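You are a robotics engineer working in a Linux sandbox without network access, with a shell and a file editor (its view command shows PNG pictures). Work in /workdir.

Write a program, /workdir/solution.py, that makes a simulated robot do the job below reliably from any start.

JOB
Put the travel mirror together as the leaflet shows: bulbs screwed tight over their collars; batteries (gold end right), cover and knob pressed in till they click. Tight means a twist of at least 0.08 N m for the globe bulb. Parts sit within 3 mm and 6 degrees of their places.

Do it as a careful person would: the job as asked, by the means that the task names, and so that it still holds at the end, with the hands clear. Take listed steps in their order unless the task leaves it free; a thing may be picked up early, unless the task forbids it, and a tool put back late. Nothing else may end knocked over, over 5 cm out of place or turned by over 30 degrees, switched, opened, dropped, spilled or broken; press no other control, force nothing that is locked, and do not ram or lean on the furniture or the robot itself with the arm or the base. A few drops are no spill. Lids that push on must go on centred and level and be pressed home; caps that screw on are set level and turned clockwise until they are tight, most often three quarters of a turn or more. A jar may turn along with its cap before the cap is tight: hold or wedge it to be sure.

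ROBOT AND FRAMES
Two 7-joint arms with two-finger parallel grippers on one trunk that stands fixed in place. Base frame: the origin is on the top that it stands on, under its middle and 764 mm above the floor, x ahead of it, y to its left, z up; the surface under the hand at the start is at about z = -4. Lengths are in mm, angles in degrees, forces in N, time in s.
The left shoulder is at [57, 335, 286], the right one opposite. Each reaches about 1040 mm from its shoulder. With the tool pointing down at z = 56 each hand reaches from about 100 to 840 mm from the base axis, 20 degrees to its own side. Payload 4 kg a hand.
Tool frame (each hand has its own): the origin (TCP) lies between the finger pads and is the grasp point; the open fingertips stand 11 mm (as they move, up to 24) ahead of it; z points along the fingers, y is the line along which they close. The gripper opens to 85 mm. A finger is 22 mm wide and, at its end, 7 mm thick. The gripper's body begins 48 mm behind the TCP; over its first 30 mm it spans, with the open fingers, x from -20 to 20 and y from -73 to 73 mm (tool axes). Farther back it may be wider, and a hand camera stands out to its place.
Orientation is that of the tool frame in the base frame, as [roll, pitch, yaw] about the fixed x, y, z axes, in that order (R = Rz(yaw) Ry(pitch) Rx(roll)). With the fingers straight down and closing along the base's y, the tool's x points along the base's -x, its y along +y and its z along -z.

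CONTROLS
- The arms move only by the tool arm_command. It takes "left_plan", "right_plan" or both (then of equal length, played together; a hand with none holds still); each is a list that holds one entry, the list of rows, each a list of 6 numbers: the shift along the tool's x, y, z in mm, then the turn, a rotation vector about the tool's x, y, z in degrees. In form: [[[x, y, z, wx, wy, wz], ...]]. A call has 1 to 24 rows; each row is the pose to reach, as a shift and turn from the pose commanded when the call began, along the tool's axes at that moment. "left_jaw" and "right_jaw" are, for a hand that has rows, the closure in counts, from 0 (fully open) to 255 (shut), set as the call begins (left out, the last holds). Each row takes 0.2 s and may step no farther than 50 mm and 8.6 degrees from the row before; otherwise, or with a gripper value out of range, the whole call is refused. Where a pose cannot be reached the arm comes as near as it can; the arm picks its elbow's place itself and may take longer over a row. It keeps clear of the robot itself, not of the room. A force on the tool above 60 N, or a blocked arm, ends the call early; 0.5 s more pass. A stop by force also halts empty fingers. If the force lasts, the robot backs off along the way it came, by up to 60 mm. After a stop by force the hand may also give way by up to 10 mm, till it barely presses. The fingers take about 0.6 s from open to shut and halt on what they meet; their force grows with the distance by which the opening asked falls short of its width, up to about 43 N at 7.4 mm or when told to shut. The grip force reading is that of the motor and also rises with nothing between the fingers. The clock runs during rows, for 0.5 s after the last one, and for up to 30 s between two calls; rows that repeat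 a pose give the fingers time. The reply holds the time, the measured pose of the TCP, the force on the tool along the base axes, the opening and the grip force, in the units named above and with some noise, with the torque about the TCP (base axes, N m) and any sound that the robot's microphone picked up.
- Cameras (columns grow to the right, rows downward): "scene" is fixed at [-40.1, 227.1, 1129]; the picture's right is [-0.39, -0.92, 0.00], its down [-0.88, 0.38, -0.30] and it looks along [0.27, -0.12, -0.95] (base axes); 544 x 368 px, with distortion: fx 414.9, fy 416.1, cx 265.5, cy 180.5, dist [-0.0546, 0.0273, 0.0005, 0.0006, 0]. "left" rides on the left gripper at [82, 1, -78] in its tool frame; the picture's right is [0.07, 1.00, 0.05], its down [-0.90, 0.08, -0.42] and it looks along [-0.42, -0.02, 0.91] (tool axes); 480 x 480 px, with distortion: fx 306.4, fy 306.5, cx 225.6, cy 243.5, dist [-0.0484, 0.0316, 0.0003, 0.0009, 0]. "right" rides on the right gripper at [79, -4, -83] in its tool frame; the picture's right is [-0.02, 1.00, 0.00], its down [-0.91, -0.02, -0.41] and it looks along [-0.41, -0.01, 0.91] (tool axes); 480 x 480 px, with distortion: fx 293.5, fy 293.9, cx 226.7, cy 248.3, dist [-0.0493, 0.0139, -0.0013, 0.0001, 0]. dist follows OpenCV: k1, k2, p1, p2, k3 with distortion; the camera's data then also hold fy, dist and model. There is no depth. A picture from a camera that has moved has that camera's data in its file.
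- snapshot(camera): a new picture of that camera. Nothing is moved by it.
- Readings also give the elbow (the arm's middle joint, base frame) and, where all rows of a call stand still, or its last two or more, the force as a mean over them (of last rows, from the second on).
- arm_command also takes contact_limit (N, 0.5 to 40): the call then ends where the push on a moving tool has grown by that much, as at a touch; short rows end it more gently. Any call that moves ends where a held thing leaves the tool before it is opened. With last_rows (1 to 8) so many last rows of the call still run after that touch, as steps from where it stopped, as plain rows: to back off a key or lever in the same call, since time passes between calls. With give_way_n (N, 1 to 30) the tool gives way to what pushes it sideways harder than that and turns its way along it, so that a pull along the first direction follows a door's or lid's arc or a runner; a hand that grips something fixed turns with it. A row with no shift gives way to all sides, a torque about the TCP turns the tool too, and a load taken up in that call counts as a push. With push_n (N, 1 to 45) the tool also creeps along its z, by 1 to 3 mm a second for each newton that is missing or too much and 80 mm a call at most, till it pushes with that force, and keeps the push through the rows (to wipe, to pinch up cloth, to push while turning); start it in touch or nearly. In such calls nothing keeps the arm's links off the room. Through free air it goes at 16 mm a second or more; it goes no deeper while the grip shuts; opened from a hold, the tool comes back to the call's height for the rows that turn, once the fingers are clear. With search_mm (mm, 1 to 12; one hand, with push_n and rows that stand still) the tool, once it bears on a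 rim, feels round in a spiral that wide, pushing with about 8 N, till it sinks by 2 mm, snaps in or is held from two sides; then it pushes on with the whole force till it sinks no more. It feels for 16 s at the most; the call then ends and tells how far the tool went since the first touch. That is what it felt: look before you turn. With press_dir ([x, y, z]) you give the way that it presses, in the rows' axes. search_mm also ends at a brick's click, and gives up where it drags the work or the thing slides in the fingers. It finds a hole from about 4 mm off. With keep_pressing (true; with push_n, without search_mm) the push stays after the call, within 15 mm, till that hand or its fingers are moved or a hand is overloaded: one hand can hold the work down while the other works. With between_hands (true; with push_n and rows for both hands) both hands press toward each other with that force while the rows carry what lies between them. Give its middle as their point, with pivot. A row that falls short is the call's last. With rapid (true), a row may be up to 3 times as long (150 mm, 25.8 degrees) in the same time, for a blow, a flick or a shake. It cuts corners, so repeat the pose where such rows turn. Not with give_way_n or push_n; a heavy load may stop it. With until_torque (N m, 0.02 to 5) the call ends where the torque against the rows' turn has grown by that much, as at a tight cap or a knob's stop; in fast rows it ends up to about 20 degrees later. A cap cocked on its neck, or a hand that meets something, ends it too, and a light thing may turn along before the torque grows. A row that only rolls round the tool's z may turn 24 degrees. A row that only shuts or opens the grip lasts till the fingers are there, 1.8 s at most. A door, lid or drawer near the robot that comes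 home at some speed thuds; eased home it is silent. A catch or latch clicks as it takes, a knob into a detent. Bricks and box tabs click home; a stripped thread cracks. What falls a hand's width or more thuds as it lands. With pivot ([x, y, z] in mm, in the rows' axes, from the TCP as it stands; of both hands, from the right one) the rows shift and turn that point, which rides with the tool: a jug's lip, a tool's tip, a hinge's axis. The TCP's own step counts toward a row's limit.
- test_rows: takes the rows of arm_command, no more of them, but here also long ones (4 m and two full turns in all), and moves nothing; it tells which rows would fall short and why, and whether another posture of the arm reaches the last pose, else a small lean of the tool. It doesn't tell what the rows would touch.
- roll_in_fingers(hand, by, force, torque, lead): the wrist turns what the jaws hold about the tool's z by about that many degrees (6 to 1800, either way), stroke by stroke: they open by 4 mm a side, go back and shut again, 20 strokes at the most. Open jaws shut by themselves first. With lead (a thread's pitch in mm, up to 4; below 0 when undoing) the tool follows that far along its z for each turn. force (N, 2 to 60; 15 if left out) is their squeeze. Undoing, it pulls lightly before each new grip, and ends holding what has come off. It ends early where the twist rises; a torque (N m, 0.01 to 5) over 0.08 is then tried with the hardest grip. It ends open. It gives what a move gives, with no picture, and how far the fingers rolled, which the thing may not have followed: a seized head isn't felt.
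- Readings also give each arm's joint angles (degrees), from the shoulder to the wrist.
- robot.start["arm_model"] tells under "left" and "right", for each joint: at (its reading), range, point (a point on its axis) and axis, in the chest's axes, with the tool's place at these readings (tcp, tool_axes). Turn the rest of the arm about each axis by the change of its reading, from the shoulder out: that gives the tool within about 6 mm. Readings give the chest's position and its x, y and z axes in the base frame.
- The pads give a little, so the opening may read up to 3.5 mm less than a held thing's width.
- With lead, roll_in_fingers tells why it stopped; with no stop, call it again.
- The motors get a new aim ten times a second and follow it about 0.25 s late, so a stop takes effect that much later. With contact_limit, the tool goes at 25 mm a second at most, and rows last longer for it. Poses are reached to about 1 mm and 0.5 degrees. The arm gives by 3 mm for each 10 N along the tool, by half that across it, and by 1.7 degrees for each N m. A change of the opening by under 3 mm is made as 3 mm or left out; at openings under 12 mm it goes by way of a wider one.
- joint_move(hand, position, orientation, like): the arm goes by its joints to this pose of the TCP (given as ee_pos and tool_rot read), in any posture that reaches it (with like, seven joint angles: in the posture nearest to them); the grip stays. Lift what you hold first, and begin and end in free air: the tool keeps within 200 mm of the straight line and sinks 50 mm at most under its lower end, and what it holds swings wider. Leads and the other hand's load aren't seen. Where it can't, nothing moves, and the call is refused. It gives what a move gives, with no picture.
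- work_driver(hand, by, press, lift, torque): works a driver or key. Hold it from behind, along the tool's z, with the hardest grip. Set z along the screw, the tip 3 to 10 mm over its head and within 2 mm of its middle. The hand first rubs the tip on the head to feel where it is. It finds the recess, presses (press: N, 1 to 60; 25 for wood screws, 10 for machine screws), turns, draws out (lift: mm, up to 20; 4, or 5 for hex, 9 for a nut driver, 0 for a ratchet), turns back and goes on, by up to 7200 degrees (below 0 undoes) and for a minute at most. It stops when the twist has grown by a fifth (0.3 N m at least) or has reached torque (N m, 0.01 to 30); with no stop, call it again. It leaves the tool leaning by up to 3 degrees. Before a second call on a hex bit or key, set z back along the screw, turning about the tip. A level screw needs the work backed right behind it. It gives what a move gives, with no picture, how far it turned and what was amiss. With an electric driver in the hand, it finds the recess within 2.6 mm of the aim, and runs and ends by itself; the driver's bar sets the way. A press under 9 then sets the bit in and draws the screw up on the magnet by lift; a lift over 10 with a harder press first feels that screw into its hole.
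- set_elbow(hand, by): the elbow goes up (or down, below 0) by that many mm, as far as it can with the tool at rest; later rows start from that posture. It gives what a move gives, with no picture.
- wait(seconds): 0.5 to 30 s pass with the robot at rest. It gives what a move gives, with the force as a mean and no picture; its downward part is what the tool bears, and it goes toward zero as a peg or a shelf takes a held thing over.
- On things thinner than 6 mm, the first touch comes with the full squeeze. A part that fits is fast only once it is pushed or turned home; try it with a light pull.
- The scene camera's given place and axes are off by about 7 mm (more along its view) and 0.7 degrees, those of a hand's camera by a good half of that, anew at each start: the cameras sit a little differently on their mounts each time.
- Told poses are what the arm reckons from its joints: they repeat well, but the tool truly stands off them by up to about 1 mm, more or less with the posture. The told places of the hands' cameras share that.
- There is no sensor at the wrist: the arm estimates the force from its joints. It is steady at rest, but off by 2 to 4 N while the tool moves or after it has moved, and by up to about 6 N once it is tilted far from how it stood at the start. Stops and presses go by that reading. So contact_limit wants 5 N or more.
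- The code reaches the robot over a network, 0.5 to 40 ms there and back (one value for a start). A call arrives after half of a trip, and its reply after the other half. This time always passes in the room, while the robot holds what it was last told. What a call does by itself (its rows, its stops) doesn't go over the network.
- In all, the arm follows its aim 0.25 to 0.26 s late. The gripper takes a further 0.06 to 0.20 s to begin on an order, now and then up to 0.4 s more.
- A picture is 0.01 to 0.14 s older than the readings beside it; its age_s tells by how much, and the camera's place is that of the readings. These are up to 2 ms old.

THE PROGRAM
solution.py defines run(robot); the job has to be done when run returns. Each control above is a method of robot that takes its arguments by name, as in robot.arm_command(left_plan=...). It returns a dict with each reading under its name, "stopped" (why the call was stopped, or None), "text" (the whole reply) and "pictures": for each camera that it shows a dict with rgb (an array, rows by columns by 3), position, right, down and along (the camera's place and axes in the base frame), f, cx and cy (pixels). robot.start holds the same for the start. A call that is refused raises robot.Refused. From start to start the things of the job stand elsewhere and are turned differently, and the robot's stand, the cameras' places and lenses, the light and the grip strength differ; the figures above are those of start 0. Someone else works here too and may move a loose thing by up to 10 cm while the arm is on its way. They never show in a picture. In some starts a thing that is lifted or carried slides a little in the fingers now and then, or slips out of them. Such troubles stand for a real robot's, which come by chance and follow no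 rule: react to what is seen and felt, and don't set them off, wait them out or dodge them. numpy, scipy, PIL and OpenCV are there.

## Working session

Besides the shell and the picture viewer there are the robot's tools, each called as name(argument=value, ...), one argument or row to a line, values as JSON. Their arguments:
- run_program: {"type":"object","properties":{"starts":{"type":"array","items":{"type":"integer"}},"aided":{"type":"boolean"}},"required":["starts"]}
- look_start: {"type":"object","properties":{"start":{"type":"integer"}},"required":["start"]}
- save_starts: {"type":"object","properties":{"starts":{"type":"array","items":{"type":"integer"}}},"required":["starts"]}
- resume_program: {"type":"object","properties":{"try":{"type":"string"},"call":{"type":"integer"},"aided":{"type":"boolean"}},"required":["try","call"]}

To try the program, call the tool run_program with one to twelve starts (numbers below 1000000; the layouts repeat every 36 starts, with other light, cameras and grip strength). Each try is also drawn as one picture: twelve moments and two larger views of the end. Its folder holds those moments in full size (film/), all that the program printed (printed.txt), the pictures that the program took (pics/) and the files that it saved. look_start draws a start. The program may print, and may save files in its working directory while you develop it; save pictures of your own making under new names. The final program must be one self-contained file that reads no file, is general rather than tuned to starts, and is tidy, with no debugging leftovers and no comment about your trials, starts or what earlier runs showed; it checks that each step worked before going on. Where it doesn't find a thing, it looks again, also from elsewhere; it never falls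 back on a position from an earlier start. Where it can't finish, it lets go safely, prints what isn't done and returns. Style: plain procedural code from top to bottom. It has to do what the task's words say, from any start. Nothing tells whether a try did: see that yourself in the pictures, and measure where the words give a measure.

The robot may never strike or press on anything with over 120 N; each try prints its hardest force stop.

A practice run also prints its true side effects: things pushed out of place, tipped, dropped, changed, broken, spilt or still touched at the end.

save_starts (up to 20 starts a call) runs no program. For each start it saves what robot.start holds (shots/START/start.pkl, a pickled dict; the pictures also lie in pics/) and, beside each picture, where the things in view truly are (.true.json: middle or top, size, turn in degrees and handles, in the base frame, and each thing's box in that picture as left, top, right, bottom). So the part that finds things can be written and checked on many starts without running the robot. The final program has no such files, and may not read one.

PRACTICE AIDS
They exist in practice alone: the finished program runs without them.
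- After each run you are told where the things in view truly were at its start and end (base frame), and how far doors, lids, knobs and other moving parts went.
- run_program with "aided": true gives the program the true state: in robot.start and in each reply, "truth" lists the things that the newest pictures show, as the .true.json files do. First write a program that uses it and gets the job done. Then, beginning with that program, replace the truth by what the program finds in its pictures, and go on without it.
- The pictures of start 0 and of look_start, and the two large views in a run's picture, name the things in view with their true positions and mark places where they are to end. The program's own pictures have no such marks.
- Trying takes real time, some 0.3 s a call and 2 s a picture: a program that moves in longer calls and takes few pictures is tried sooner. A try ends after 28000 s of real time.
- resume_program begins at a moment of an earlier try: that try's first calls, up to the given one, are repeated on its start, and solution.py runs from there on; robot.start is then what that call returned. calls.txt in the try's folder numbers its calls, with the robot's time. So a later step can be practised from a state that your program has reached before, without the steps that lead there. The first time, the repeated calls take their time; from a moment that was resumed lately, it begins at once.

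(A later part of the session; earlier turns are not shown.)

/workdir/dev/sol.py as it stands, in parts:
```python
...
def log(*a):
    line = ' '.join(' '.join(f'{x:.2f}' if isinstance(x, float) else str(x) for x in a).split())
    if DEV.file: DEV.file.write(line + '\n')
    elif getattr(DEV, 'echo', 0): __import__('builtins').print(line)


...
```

```bash
cd /workdir; wc runs/015_start0/log.txt; grep -n "=====" runs/015_start0/log.txt | head -8; sed -n 1,135p runs/015_start0/log.txt | cut -c1-260
```

```text
 1037 19814 92860 runs/015_start0/log.txt
55:===== battery [ 361.9 -211.44 10.61] -> (-114.7, -106, 7.0)
84:===== battery [ 363.27 -164.41 9.88] -> (-56.900000000000006, -106, 7.0)
113:===== battery [ 364.29 -117.41 8.93] -> (0.8999999999999915, -106, 7.0)
146:===== battery [ 407.02 -352.14 2. ] -> (58.699999999999974, -106, 7.0)
185:===== cover [231.89 383.64 13.41] -> (-28, -106, 9.7)
222:===== knob [ 448.56 -153.67 10.11] -> (128, -106, 8.3)
233:===== knob [ 448.23 -153.82 6.75] -> (128, -106, 8.3)
237:===== knob [ 448.23 -153.82 6.75] -> (128, -106, 8.3)
#2 t5 arm l plan=24 p [311.6, 643.1, 344.6] F [-2 0 0] Tz 0.06 op 85.3/0 j [-58 13 -9 85 2 82 56]
#3 t8 arm l plan=13 p [129.5, 724.1, 344.6] F [ 0 0 -1] Tz -0.13 op 85.3/0 j [-72 12 10 86 -2 82 3]
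#5 t14 arm r plan=24 p [362.9, -615.8, 345.1] F [ 0 -2 0] Tz 0.01 op 85.3/0 j [-35 14 12 83 -3 83 53]
#6 t17 arm r plan=13 p [129.4, -723.7, 345.8] F [ 0 -1 1] Tz 0.05 op 85.3/0 j [-53 13 36 86 -8 83 9]
#7 snapshot scene
#9 t25 arm r plan=24,jaw=0 p [358.8, -2.7, 345.8] F [-1 0 1] Tz 0.00 op 85.3/0 j [ 26 9 -24 92 3 65 5]
#10 t27 arm r plan=3,jaw=0 p [326.6, 26.9, 345.2] F [-1 -1 1] Tz 0.00 op 85.3/0 j [ 29 9 -27 92 3 64 5]
#11 snapshot right
settle [-0.82 -0.19 -9.8 1.35 0.27] [0.98]
#13 t32 arm r plan=17,jaw=0 p [267.9, 119.7, 215.4] F [-1 -1 2] Tz 0.08 op 85.3/0 j [ 69 32 -9 82 21 71 -113]
#14 snapshot right
#16 t36 arm r plan=19,jaw=0 p [371.6, -28.2, 170.7] F [-1 1 2] Tz 0.13 op 85.3/0 j [-19 42 -55 110 -11 39 38]
#17 snapshot right
#19 t39 arm r plan=10,jaw=0 p [380.3, 133.9, 209.3] F [0 0 0] Tz 0.05 op 85.3/0 j [ 44 58 -28 37 15 105 -2]
#20 snapshot right
calibrate right [ 3.42 1.99 -0.17 -0.07 -0.11 -0.13 4.01 1.56 9.13 0.15 -0.02] 0.35 [1. 0.98 0.98]
calibrate right [-0.41 0.14 0.88 0.04 0. 0.11 -0.13 -0.14 0.26 -0.1 -0. ] 0.35 [1. 0.98 0.98 0.46 0.44 0.44]
mirror [328.16 93.91 25.58] -91.60 300.65
#22 t43 arm r plan=15,jaw=0 p [173.2, 206.5, 234.5] F [-1 0 2] Tz 0.03 op 85.3/0 j [ 42 45 -56 75 24 70 58]
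#23 snapshot right
#25 t47 arm r plan=15,jaw=0 p [425.9, -79.7, 234.6] F [ 0 -1 0] Tz 0.11 op 85.3/0 j [ -2 18 -39 106 7 47 22]
#26 snapshot right
#28 t50 arm r plan=10,jaw=0 p [387.4, -311.6, 235.2] F [-2 -1 1] Tz 0.02 op 85.3/0 j [-33 0 -27 123 -12 45 44]
#29 snapshot right
#31 t53 arm r plan=11,jaw=0 p [203.0, -272.1, 233.9] F [ 0 0 -1] Tz 0.01 op 85.3/0 j [-26 -8 -32 128 -8 70 87]
#32 snapshot right
#34 t55 arm r plan=9,jaw=0 p [149.0, -64.3, 234.9] F [-2 -2 0] Tz -0.07 op 85.3/0 j [ -3 -5 -54 126 -23 54 83]
#35 snapshot right
#37 t61 arm r plan=24 p [292.8, -624.2, 345.5] F [ 0 -1 0] Tz 0.05 op 85.3/0 j [-58 8 -5 91 -2 80 12]
#38 t63 arm r plan=7 p [129.5, -723.7, 345.8] F [-1 -1 0] Tz 0.05 op 85.3/0 j [-72 12 11 86 -2 82 3]
#40 t68 arm l plan=24,jaw=0 p [267.2, 67.7, 305.8] F [-1 -1 0] Tz -0.08 op 85.3/0 j [ 21 6 -49 105 22 72 -103]
#41 t69 arm l plan=3,jaw=0 p [268.3, 67.9, 227.4] F [-1 0 0] Tz 0.04 op 85.3/0 j [ 26 13 -47 115 30 60 -114]
#42 snapshot left
#44 t74 arm l plan=20,jaw=0 p [370.2, 222.7, 183.7] F [-1 2 0] Tz -0.12 op 85.3/0 j [-57 62 -83 110 21 62 29]
#45 snapshot left
#47 t78 arm l plan=14,jaw=0 p [292.3, 22.8, 221.3] F [-1 1 -2] Tz -0.13 op 85.3/0 j [ 28 38 -58 92 38 88 -28]
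#48 snapshot left
calibrate left [ 1.55 3.57 0.92 -0.1 0.21 -0.16 -0.98 -1.04 -0.18 0.1 0.01] 0.31 [1. 0.99 0.99]
calibrate left [ 0.22 -1.5 3.89 -0.08 -0.05 0.04 0.17 0.11 -0.03 -0.05 -0.01] 0.30 [0.99 0.99 0.99 0.48 0.46 0.42]
mirror [327.26 94.75 25.38] -91.55 300.33
#50 t83 arm l plan=23,jaw=0 p [162.4, 497.3, 242.7] F [ 1 1 -1] Tz -0.07 op 85.3/0 j [-77 -11 -10 129 -6 63 -16]
#51 snapshot left
#53 t86 arm l plan=11,jaw=0 p [402.9, 441.8, 236.9] F [-1 0 0] Tz -0.11 op 85.3/0 j [-50 3 -33 121 4 41 -11]
#54 snapshot left
#56 t89 arm l plan=9,jaw=0 p [398.1, 221.1, 236.5] F [0 1 0] Tz -0.01 op 85.3/0 j [-33 4 -55 121 10 42 -25]
#57 snapshot left
parts cov[233,381]
parts cov[233,381] bat[362,-212] bat[362,-118] bat[364,-165] kno[448,-154]
parts cov[233,381] bat[362,-211] bat[362,-118] bat[363,-164] kno[448,-154] bat[406,-351] col[284,-116] col[217,-300]
parts cov[233,381] bat[362,-211] bat[362,-118] bat[363,-164] kno[448,-154] bat[406,-351] col[284,-116] col[217,-300] col[59,-180] col[144,-297] col[217,-243]
parts cov[233,381] bat[362,-211] bat[362,-118] bat[363,-164] kno[448,-154] bat[406,-351] col[284,-116] col[217,-300] col[59,-180] col[144,-297] col[217,-243] col[75,-67]
parts cov[232,384] bat[362,-211] bat[362,-118] bat[363,-164] kno[448,-154] bat[406,-351] col[284,-116] col[217,-300] col[59,-180] col[144,-297] col[217,-243] col[75,-67] bul[349,482] bul[448,320]
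parts cov[232,384] bat[362,-211] bat[362,-118] bat[363,-164] kno[448,-154] bat[406,-351] col[284,-116] col[217,-300] col[59,-180] col[144,-297] col[217,-243] col[75,-67] bul[350,482] bul[447,321] bul[493,453] bul[437,479] bul[503,388]
parts cov[232,384] bat[362,-211] bat[362,-118] bat[363,-164] kno[448,-154] bat[406,-351] col[284,-116] col[217,-300] col[59,-180] col[144,-297] col[217,-243] col[75,-67] bul[350,482] bul[447,322] bul[493,453] bul[437,479] bul[503,388] bul[497,198]
===== battery [ 361.9 -211.44 10.61] -> (-114.7, -106, 7.0)
plan battery seat right cost 8.53 lean 1.99 w 13.14 [230.72 205.04 31.95]
#59 t100 arm l plan=21 p [129.7, 724.1, 345.2] F [-1 1 -2] Tz 0.04 op 85.3/0 j [-87 12 -9 86 2 82 -2]
#61 t106 arm r plan=24,jaw=0 p [347.4, -216.7, 141.0] F [-1 0 1] Tz 0.07 op 85.3/0 j [ -6 20 -34 122 14 44 -35]
#62 snapshot right
parts cov[232,384] bat[362,-212] bat[363,-117] bat[363,-164] kno[449,-154] bat[407,-352] col[285,-116] col[217,-300] col[59,-180] col[144,-297] col[217,-243] col[75,-67] bul[350,482] bul[447,322] bul[493,453] bul[437,479] bul[503,388] bul[497,198]
free fit 1.81 7.27 [0.95]
measured battery [ 361.93 -211.72 9.49] 7.27 [0.95] TRUE err [-0.1 -0.7 -1.5] tilt 8
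plan battery seat right cost 8.94 lean 1.27 w 13.14 [230.72 205.04 31.95]
#64 t108 arm r plan=5,jaw=150 p [360.8, -211.5, 76.2] F [ 0 -1 0] Tz 0.12 op 34.9/0 j [ 4 27 -24 128 25 28 -49]
#65 snapshot right
free fit 1.81 2.63 [0.9 0.97]
measured battery [ 362.25 -211.69 11.29] 0.00 [0.78 0.79] TRUE err [ 0.3 -0.7 0.3] tilt 8
#66 t111 arm r plan=2,cont=9,jaw=186 p [364.7, -211.4, 32.7] F [ 0 -1 1] Tz 0.09 op 22.9/0 j [ 1 38 -25 123 25 30 -46]
#67 t112 arm r plan=2,jaw=255 p [364.4, -211.8, 32.6] F [0 0 0] Tz 0.12 op 13.2/42 j [ 1 38 -25 123 25 30 -46]
#68 t113 arm r plan=3 p [364.5, -212.3, 61.0] F [-1 -2 -1] Tz 0.03 op 13.2/43 j [ -1 34 -28 122 22 35 -43]
#70 t117 arm r plan=17 p [230.0, 207.3, 118.0] F [ 0 0 -1] Tz 0.01 op 13.2/43 j [ 53 56 -46 67 38 78 -9]
#71 snapshot right
in hand [ 0.13 0. 21.42] moved [ 0.01 -0.01 0.1 ] [-0. 1.58 0. ] 1.08 1
follow [ 0.03 0.7 0.4 -0.07 0.15] [0.76]
follow [-0.14 0. 0.1 -0.02 0.25] [0.98]
#72 t118 arm r plan=2 p [231.3, 207.2, 79.1] F [ 0 -1 1] Tz 0.13 op 13.2/43 j [ 53 59 -44 69 39 73 -10]
#73 t120 arm r plan=1,cont=9 p [231.8, 206.6, 55.7] F [ 0 1 -1] Tz 0.11 op 13.2/43 j [ 53 61 -44 70 41 71 -11] stopped in row 1 (right hand): the force on the tool changed by as much as was asked; the commanded pose now lies on the row's line, as far along as 
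over place [-0.91 0.27 1.75]
#74 t121 arm r plan=4,cont=18 p [231.7, 206.9, 52.9] F [-1 -5 11] Tz 0.17 op 13.2/43 j [ 53 61 -44 70 41 71 -11] heard: snap
over place [-0.31 0.2 -1. ]
#75 t122 arm r plan=1 p [231.7, 206.9, 52.9] F [-1 -1 -1] Tz 0.17 op 13.2/43 j [ 53 61 -44 70 41 71 -11]
#76 t123 arm r plan=2,jaw=188 p [230.9, 207.3, 54.4] F [-1 0 -1] Tz 0.09 op 22.9/0 j [ 53 61 -44 70 41 71 -11]
#77 t124 arm r plan=3 p [231.3, 207.1, 86.4] F [ 0 1 -1] Tz -0.05 op 22.9/0 j [ 53 59 -45 69 39 74 -10]
===== battery [ 363.27 -164.41 9.88] -> (-56.900000000000006, -106, 7.0)
plan battery seat right cost 8.51 lean 2.58 w 13.14 [229.89 150.91 32.45]
#79 t128 arm r plan=14,jaw=0 p [318.8, -157.0, 135.2] F [ 0 -1 0] Tz 0.02 op 85.3/0 j [ 26 19 -30 128 40 43 -54]
#80 t129 arm r plan=1 p [319.9, -158.4, 133.4] F [ 0 -1 1] Tz 0.10 op 85.3/0 j [ 26 19 -30 129 41 43 -54]
#81 snapshot right
parts cov[232,384] bat[364,-117] bat[363,-164] kno[449,-154] bat[407,-352] col[285,-116] col[217,-300] col[59,-180] col[144,-297] col[217,-242] col[75,-67] bul[350,482] bul[447,322] bul[493,453] bul[437,479] bul[503,388] bul[497,198]
free fit 2.00 8.23 [0.6]
measured battery [ 364.35 -163.55 9.3 ] 8.23 [0.6] TRUE err [ 1.4 0.5 -1.7] tilt 8
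plan battery seat right cost 8.45 lean 2.23 w 13.14 [229.89 150.91 32.45]
#83 t132 arm r plan=9,jaw=150 p [363.2, -163.9, 75.2] F [-1 -1 0] Tz 0.13 op 34.9/0 j [ 12 29 -23 125 26 29 -59]
#84 snapshot right
free fit 2.05 0.40 [0.83 0.91]
measured battery [ 363.41 -164.71 11.27] 0.00 [0.55 0.78] TRUE err [ 0.4 -0.7 0.3] tilt 8
#85 t135 arm r plan=3,cont=9,jaw=186 p [366.4, -164.9, 32.0] F [-1 -1 2] Tz 0.14 op 22.9/0 j [ 8 39 -25 119 24 32 -51]
#86 t136 arm r plan=2,jaw=255 p [366.5, -165.1, 32.2] F [-2 -2 2] Tz 0.08 op 13.2/43 j [ 8 39 -25 119 24 32 -51]
#87 t137 arm r plan=3 p [365.8, -165.0, 60.0] F [-1 -1 -1] Tz -0.02 op 13.2/43 j [ 6 35 -27 118 21 36 -49]
#89 t141 arm r plan=16 p [230.1, 153.6, 117.2] F [-1 0 0] Tz 0.00 op 13.2/43 j [ 47 51 -48 81 38 71 -11]
#90 snapshot right
in hand [-1. 0. 21.14] moved [ 0.53 -0. 0.15] [0.01 1.68 0.06] 1.04 1
follow [ 0.2 0.11 -0.03 0. 0.1 ] [0.79]
follow [-0.04 0.05 0.06 0.02 0.19] [0.86]
#91 t142 arm r plan=2 p [230.2, 153.2, 79.6] F [-1 -1 0] Tz 0.15 op 13.2/43 j [ 47 54 -47 83 41 67 -13]
#92 t144 arm r plan=1,cont=9 p [230.3, 152.7, 56.9] F [-1 0 0] Tz 0.09 op 13.2/42 j [ 48 56 -45 84 42 64 -14] stopped in row 1 (right hand): the force on the tool changed by as much as was asked; the commanded pose now lies on the row's line, as far along as t
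over place [-0.99 0.11 3.2 ]
#93 t145 arm r plan=5,cont=18 p [230.3, 152.3, 52.8] F [-1 -4 13] Tz 0.10 op 13.2/43 j [ 48 56 -45 84 42 64 -14] heard: snap
over place [-0.94 0.17 -0.92]
#94 t146 arm r plan=1 p [230.4, 152.4, 52.8] F [-2 -3 2] Tz 0.07 op 13.2/43 j [ 48 56 -45 84 42 64 -14]
#95 t147 arm r plan=2,jaw=188 p [230.2, 153.1, 53.1] F [-1 -1 0] Tz 0.03 op 22.1/0 j [ 48 56 -45 84 42 64 -14]
#96 t148 arm r plan=3 p [230.4, 152.8, 85.0] F [-1 -2 -1] Tz 0.09 op 22.1/0 j [ 47 54 -46 83 40 67 -13]
===== battery [ 364.29 -117.41 8.93] -> (0.8999999999999915, -106, 7.0)
plan battery seat right cost 9.87 lean 5.07 w 13.14 [228.52 96.53 32.48]
#98 t152 arm r plan=14,jaw=0 p [396.9, -160.6, 129.2] F [-2 0 0] Tz 0.03 op 85.3/0 j [-30 51 -75 112 42 56 59]
#99 snapshot right
parts cov[232,384] bat[364,-118] kno[449,-154] bat[407,-352] col[285,-116] col[217,-300] col[59,-180] col[144,-297] col[217,-242] col[75,-67] bul[350,482] bul[447,322] bul[493,453] bul[437,479] bul[503,388] bul[497,198]
free fit 2.87 4.54 [0.98]
measured battery [ 364.45 -117.92 8.43] 4.54 [0.98] TRUE err [ 0.4 -0.9 -2.6] tilt 9
plan battery seat left cost 8.99 lean 1.46 w 13.14 [228.52 96.53 32.48]
#101 t157 arm r plan=24 p [305.8, -637.0, 343.6] F [ 0 -1 1] Tz 0.11 op 85.3/0 j [-97 21 -60 85 14 84 11]
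#102 t160 arm r plan=9 p [130.7, -724.7, 343.0] F [0 0 1] Tz 0.11 op 85.3/0 j [-112 17 -44 85 11 83 -11]
#103 t160 arm r plan=1 p [129.4, -723.7, 345.4] F [-2 -2 -1] Tz 0.03 op 85.3/0 j [-112 17 -44 84 11 83 -11]
#105 t166 arm l plan=24,jaw=150 p [525.1, 121.9, 343.8] F [-1 2 0] Tz -0.15 op 34.9/0 j [ 6 32 -35 61 17 92 -54]
#106 t170 arm l plan=15,jaw=150 p [365.2, -117.3, 73.3] F [0 1 0] Tz -0.02 op 34.9/0 j [ 37 51 -34 82 30 57 -77]
#107 t171 arm l plan=1 p [364.7, -118.6, 75.5] F [-1 0 -1] Tz -0.03 op 34.9/0 j [ 37 51 -34 82 30 58 -77]
#108 snapshot left
free fit 0.92 3.30 [0.48 0.89]
measured battery [ 364.19 -117.18 11.29] 0.00 [0.52 0.76] TRUE err [ 0.2 -0.2 0.3] tilt 9
#109 t173 arm l plan=2,cont=9,jaw=186 p [366.6, -117.0, 32.9] F [-1 1 1] Tz -0.09 op 22.9/0 j [ 35 57 -34 80 28 56 -73]
#110 t174 arm l plan=2,jaw=255 p [366.7, -117.0, 32.7] F [-1 1 1] Tz -0.10 op 13.2/43 j [ 35 57 -34 80 28 56 -73]
#111 t175 arm l plan=3 p [366.9, -117.4, 60.9] F [-1 0 -3] Tz -0.18 op 13.2/42 j [ 35 54 -35 79 27 59 -72]
#113 t179 arm l plan=16 p [229.0, 94.0, 119.0] F [0 0 0] Tz 0.06 op 13.2/43 j [ 12 36 -65 124 43 55 -13]
#114 snapshot left
in hand [-0.3 0. 21.55] moved [-0.13 0.02 0.08] [-0. 2.55 -0.02] 1.08 1
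```

View /workdir/runs/015_start0/film.png

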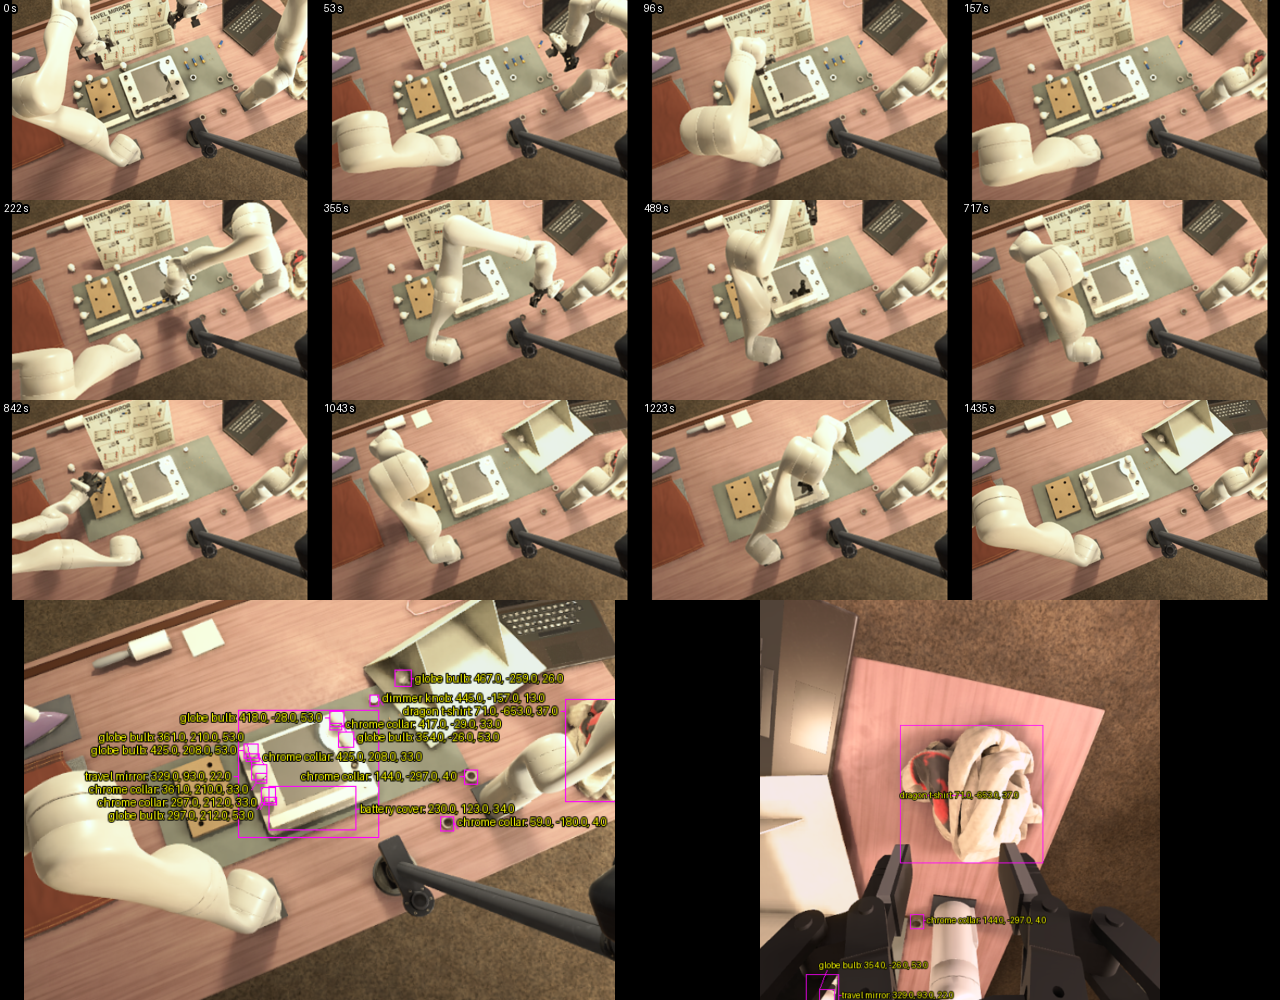

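```bash
cd /workdir; cat > dev/lg.sh <<'E'
#!/bin/bash
# lg.sh run from to
sed -n "$2,$3p" /workdir/runs/$1/log.txt | grep -v "^parts\|snapshot" | sed -e 's/stopped in row \([0-9]*\) ([a-z]* hand): the force on the tool changed by as much as was asked.*/TOUCH\1/' -e 's/ arm / /' -e 's/plan=/n/' | cut -c1-${4:-230}
E
chmod +x dev/lg.sh; dev/lg.sh 015_start0 146 236; grep -n "=====" runs/015_start0/log.txt | grep -v knob | awk '{print $1,$2,$3,$4,$5,$6}' | uniq -f1 | tr '\n' ';'
```

```text
===== battery [ 407.02 -352.14 2. ] -> (58.699999999999974, -106, 7.0)
plan battery seat right cost 14.00 lean 5.32 w 13.14 [226.23 42.08 31.9 ]
#122 t192 l n24 p [274.0, 643.1, 346.5] F [ 0 0 -1] Tz 0.03 op 22.9/0 j [-94 16 -51 87 12 84 -6]
#123 t194 l n6 p [128.2, 723.6, 345.6] F [-2 1 0] Tz -0.16 op 22.9/0 j [-110 16 -40 85 10 83 -10]
#125 t200 r n24,jaw=0 p [414.4, -447.2, 346.3] F [-1 -1 0] Tz 0.06 op 85.3/0 j [-69 31 -88 88 34 93 85]
#126 t203 r n12,jaw=0 p [427.0, -343.5, 133.1] F [ 0 -1 1] Tz 0.04 op 85.3/0 j [-45 50 -80 114 58 71 92]
#127 t203 r n1 p [429.3, -346.9, 132.2] F [-1 0 0] Tz 0.01 op 85.3/0 j [-46 50 -79 114 58 71 92]
free fit 1.36 15.78 [0.93]
measured battery [ 407.9 -353.42 1.31] 15.78 [0.93] TRUE err [ 179.9 -449.4 -31.7] tilt 10
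plan battery seat right cost 14.34 lean 3.78 w 13.14 [226.23 42.08 31.9 ]
#130 t206 r n7,jaw=150 p [409.4, -355.2, 69.3] F [-1 -1 1] Tz 0.10 op 34.9/0 j [-50 55 -72 119 60 59 75]
free fit 0.33 14.11 [0.9 0.96]
measured battery [ 407.67 -353.32 2.33] 14.11 [0.9 0.96] TRUE err [ 179.7 -449.3 -30.7] tilt 10
#132 t209 r n2,cont=9,jaw=186 p [408.8, -354.3, 25.1] F [-1 -1 0] Tz 0.05 op 22.9/0 j [-47 58 -65 122 69 53 68]
#133 t210 r n2,jaw=255 p [408.8, -354.3, 25.0] F [-1 -1 0] Tz 0.06 op 13.2/42 j [-46 58 -65 122 69 53 68]
#134 t211 r n3 p [409.2, -354.3, 53.6] F [-1 0 -1] Tz -0.02 op 13.2/43 j [-49 55 -69 121 64 56 71]
#136 t216 r n24 p [307.1, -27.0, 119.8] F [ 0 -1 -1] Tz 0.05 op 13.2/43 j [ 27 24 -26 121 13 29 -105]
#137 t218 r n8 p [225.0, 36.5, 119.4] F [ 0 -1 0] Tz 0.06 op 13.2/43 j [ 52 23 -13 122 0 25 -154]
#138 t219 r n1 p [225.8, 38.2, 119.1] F [ 0 -2 0] Tz 0.15 op 13.2/43 j [ 52 23 -13 121 0 25 -154]
in hand [ 0.64 0. 22.7 ] moved [ 1.88 -0.05 -0.04] [ -0.01 -11.28 -0.04] 0.98 19
follow [ 0.4 0.82 0.48 -0.01 0.29] [0.92]
follow [ 0.03 -0.01 0.04 0.02 0.25] [0.99]
#140 t220 r n2 p [227.1, 43.8, 81.2] F [ 0 -1 1] Tz 0.12 op 13.2/42 j [ 63 32 -4 112 3 35 -160]
#141 t222 r n1,cont=9 p [227.0, 44.7, 58.7] F [ 1 -1 2] Tz 0.06 op 13.2/43 j [ 65 34 0 114 0 31 -158] TOUCH1
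over place [-1.02 -0.13 3.56]
#142 t224 r n5,cont=18 p [227.0, 44.6, 58.7] F [ 0 -1 2] Tz 0.01 op 13.2/42 j [ 66 34 0 114 0 31 -157] TOUCH5
over place [-1.01 -0.14 3.55]
#143 t224 r n1 p [227.0, 44.6, 58.8] F [1 1 1] Tz -0.03 op 13.2/44 j [ 65 34 0 113 0 31 -157]
#144 t226 r n2,jaw=188 p [226.5, 43.6, 58.7] F [0 0 1] Tz 0.01 op 22.9/0 j [ 65 34 0 114 0 31 -157]
#145 t227 r n3 p [227.3, 44.5, 90.8] F [ 0 1 -1] Tz -0.10 op 22.9/0 j [ 66 30 0 112 0 37 -157]
#147 t230 r n9,jaw=255 p [226.8, 41.5, 80.9] F [ 0 -1 1] Tz 0.14 op 0.0/34 j [ 56 33 -13 111 11 38 -121]
#148 t231 r n1,cont=8 p [227.2, 40.6, 66.3] F [-1 0 0] Tz 0.14 op 0.0/34 j [ 57 34 -12 112 12 35 -122] TOUCH1
#149 t232 r n4 p [227.7, 40.9, 61.9] F [ 0 -2 6] Tz 0.12 op 0.0/32 j [ 57 35 -12 112 12 34 -122] heard: snap
pressed 3.33 -1.07 snap
#150 t234 r n3 p [227.2, 41.2, 92.1] F [0 1 0] Tz -0.01 op 0.0/35 j [ 56 32 -13 111 10 39 -120]
===== cover [231.89 383.64 13.41] -> (-28, -106, 9.7)
plan cover seat right cost 9.72 lean 12.00 w 26.84 [229.28 122.96 34.95]
#152 t239 r n24,jaw=0 p [262.3, 341.1, 173.1] F [ 0 -1 1] Tz 0.01 op 85.3/0 j [ 52 62 -53 46 37 74 35]
#153 t240 r n1,jaw=0 p [262.4, 341.0, 172.9] F [ 0 -1 1] Tz -0.01 op 85.3/0 j [ 52 62 -53 46 37 74 35]
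#154 t241 r n1 p [264.5, 339.9, 173.9] F [-1 -1 1] Tz 0.01 op 85.3/0 j [ 52 62 -53 46 37 74 35]
free fit 1.28 0.16 [1.]
measured cover [233.45 382.92 13.82] 0.00 [0.98]
plan cover seat right cost 9.70 lean 12.00 w 26.84 [229.28 122.96 34.95]
#157 t244 r n10,jaw=108 p [234.2, 413.8, 78.7] F [-2 0 0] Tz 0.05 op 49.1/0 j [ 67 73 -43 30 41 72 2]
free fit 0.62 0.18 [1. 1.]
measured cover [233.64 383.1 13.83] 0.00 [1. 1.]
#159 t247 r n2,cont=9,jaw=144 p [234.8, 413.2, 33.3] F [-1 1 1] Tz 0.17 op 37.2/0 j [ 67 76 -41 33 41 67 0]
#160 t248 r n2,jaw=255 p [234.5, 413.3, 33.6] F [-1 0 2] Tz 0.13 op 27.3/43 j [ 67 76 -41 33 41 67 0]
#161 t249 r n3 p [234.2, 413.3, 61.6] F [0 0 0] Tz 0.06 op 27.3/43 j [ 67 74 -42 32 40 70 1]
#163 t252 r n11 p [231.1, 152.3, 120.6] F [-1 -1 1] Tz 0.03 op 26.9/42 j [ 39 42 -47 100 40 44 -14]
#164 t253 r n1 p [229.8, 153.0, 119.5] F [0 0 0] Tz 0.06 op 26.9/43 j [ 39 42 -47 100 40 43 -14]
in hand [-33.6 0. 13.23] moved [ 0.21 -0.04 0.05] [ 0. -1.2 -0.09] 0.71 19
follow [-0.74 -0.38 -0.07 -0.08 0.12] [0.89]
follow [-0.02 0.04 0.02 0.02 0.2 ] [1.]
#166 t254 r n2 p [229.0, 154.2, 80.4] F [-1 0 0] Tz 0.07 op 26.9/43 j [ 42 45 -42 102 44 38 -18]
#167 t256 r n1,cont=9 p [230.0, 154.4, 58.4] F [ 0 -1 0] Tz 0.17 op 26.9/43 j [ 43 47 -40 103 46 35 -19] TOUCH1
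over place [1.4 0.44 3.57]
#168 t258 r n5,cont=18 p [230.0, 154.4, 57.7] F [-1 -1 0] Tz 0.11 op 26.9/43 j [ 43 46 -39 103 46 34 -19] TOUCH5
over place [1.32 0.41 2.76]
#169 t258 r n1 p [229.7, 153.8, 57.7] F [0 0 0] Tz 0.06 op 26.9/43 j [ 43 46 -39 103 46 34 -20]
#170 t259 r n2,jaw=147 p [229.8, 153.9, 57.8] F [0 0 0] Tz 0.10 op 35.9/0 j [ 43 46 -39 103 46 34 -20]
#171 t261 r n3 p [230.4, 153.5, 90.0] F [0 0 0] Tz -0.02 op 35.9/0 j [ 41 44 -43 102 43 38 -16]
#173 t263 r n5,jaw=255 p [229.0, 123.5, 85.3] F [0 1 1] Tz 0.16 op 0.0/35 j [ 44 47 -43 95 38 54 -12]
#174 t264 r n1,cont=8 p [228.4, 124.0, 68.1] F [-1 -1 2] Tz 0.15 op 0.0/33 j [ 44 48 -42 96 39 52 -12] TOUCH1
#175 t266 r n4 p [228.6, 124.1, 67.7] F [-2 -2 12] Tz 0.14 op 0.0/33 j [ 44 48 -42 96 40 51 -12]
#176 t267 r n4 p [228.7, 123.6, 66.5] F [-3 -5 24] Tz 0.15 op 0.0/33 j [ 45 48 -42 96 40 51 -13] heard: snap
pressed 0.11 -1.49 snap
#177 t268 r n3 p [229.3, 122.6, 93.0] F [0 0 0] Tz 0.06 op 0.0/35 j [ 44 46 -43 95 37 55 -11]
===== knob [ 448.56 -153.67 10.11] -> (128, -106, 8.3)
plan knob seat right cost 4.95 lean 3.51 w 23.46 [224.75 -22.62 33.59]
#179 t272 r n15,jaw=0 p [395.6, -160.5, 129.2] F [-1 0 1] Tz 0.10 op 84.8/0 j [ 22 19 -14 127 32 26 -62]
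#180 t273 r n1 p [395.2, -159.0, 130.2] F [ 0 -2 0] Tz 0.12 op 84.8/0 j [ 22 18 -14 127 31 26 -62]
free fit 5.77 1.63 [1.]
measured knob [ 448.23 -153.82 6.75] 1.63 [1.]
PRINT Trying again: no way was found to take the knob
#182 t277 r n1,jaw=0 p [395.2, -159.1, 130.1] F [ 0 -2 0] Tz 0.13 op 84.8/0 j [ 22 18 -14 127 31 26 -62]
#183 t278 r n3 p [394.5, -159.1, 175.5] F [0 0 0] Tz 0.03 op 84.8/0 j [ 18 13 -19 123 23 35 -53]
===== knob [ 448.23 -153.82 6.75] -> (128, -106, 8.3)
PRINT Trying again: no way was found to take the knob
#184 t282 r n1,jaw=0 p [394.6, -159.1, 175.0] F [0 0 0] Tz 0.01 op 84.8/0 j [ 18 13 -19 123 23 35 -53]
#185 t283 r n3 p [394.9, -159.4, 220.2] F [-1 0 0] Tz 0.04 op 84.8/0 j [ 16 8 -20 118 17 43 -46]
55:===== battery [ 361.9 -211.44 10.61];84:===== battery [ 363.27 -164.41 9.88];113:===== battery [ 364.29 -117.41 8.93];146:===== battery [ 407.02 -352.14 2.;185:===== cover [231.89 383.64 13.41] ->;253:===== collar [ 74.65 -67.25 1.16];257:===== collar [ 284.62 -115.85 10.14];282:===== collar [ 59.05 -179.91 2.35];297:===== collar [ 217.24 -300.12 11.11];322:===== collar [ 217.37 -241.46 11.22];350:===== collar [ 144.86 -296.63 2.89];360:===== collar [ 58.58 -179.14 2.24];370:===== collar [ 143.16 -298.38 -4.12];374:===== collar [ 75.39 -65.1 1.;399:===== collar [ 58.76 -178.78 -2.02];403:===== collar [ 143.16 -298.38 -4.12];407:===== collar [ 58.76 -178.78 -2.02];411:===== collar [ 143.16 -298.38 -4.12];415:===== collar [ 58.76 -178.78 -2.02];419:===== collar [ 143.16 -298.38 -4.12];423:===== collar [ 58.76 -178.78 -2.02];427:===== collar [ 143.16 -298.38 -4.12];431:===== collar [ 58.76 -178.78 -2.02];435:===== collar [ 143.16 -298.38 -4.12];439:===== collar [ 58.76 -178.78 -2.02];443:===== collar [ 143.16 -298.38 -4.12];447:===== bulb [446.94 321.77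 40.62] ->;499:===== bulb [501.1 230.24 17.82] ->;531:===== bulb [ 404.01 -245.08 23.41];559:===== bulb [447.52 321.11 41.13] ->;615:===== bulb [437.49 479.35 23.67] ->;626:===== bulb [325.22 482. 23.47] ->;654:===== bulb [447.85 320.23 42.87] ->;705:===== bulb [506.28 393.62 18.49] ->;731:===== bulb [ 398.64 -249.32 53.12];744:===== bulb [413.86 486.53 23.92] ->;774:===== bulb [445.28 321.02 42.73] ->;837:===== bulb [608.2 461.07 15.04] ->;865:===== bulb [445.7 321.33 43.47] ->;899:===== bulb [354.38 -22.92 126.6 ];912:===== bulb [366.73 -0.96 44.3 ];934:===== bulb [ 475.11 -256.21 24.9;945:===== bulb [366.82 -0.92 44.06] ->;970:===== bulb [450.05 390.95 41.38] ->;
```

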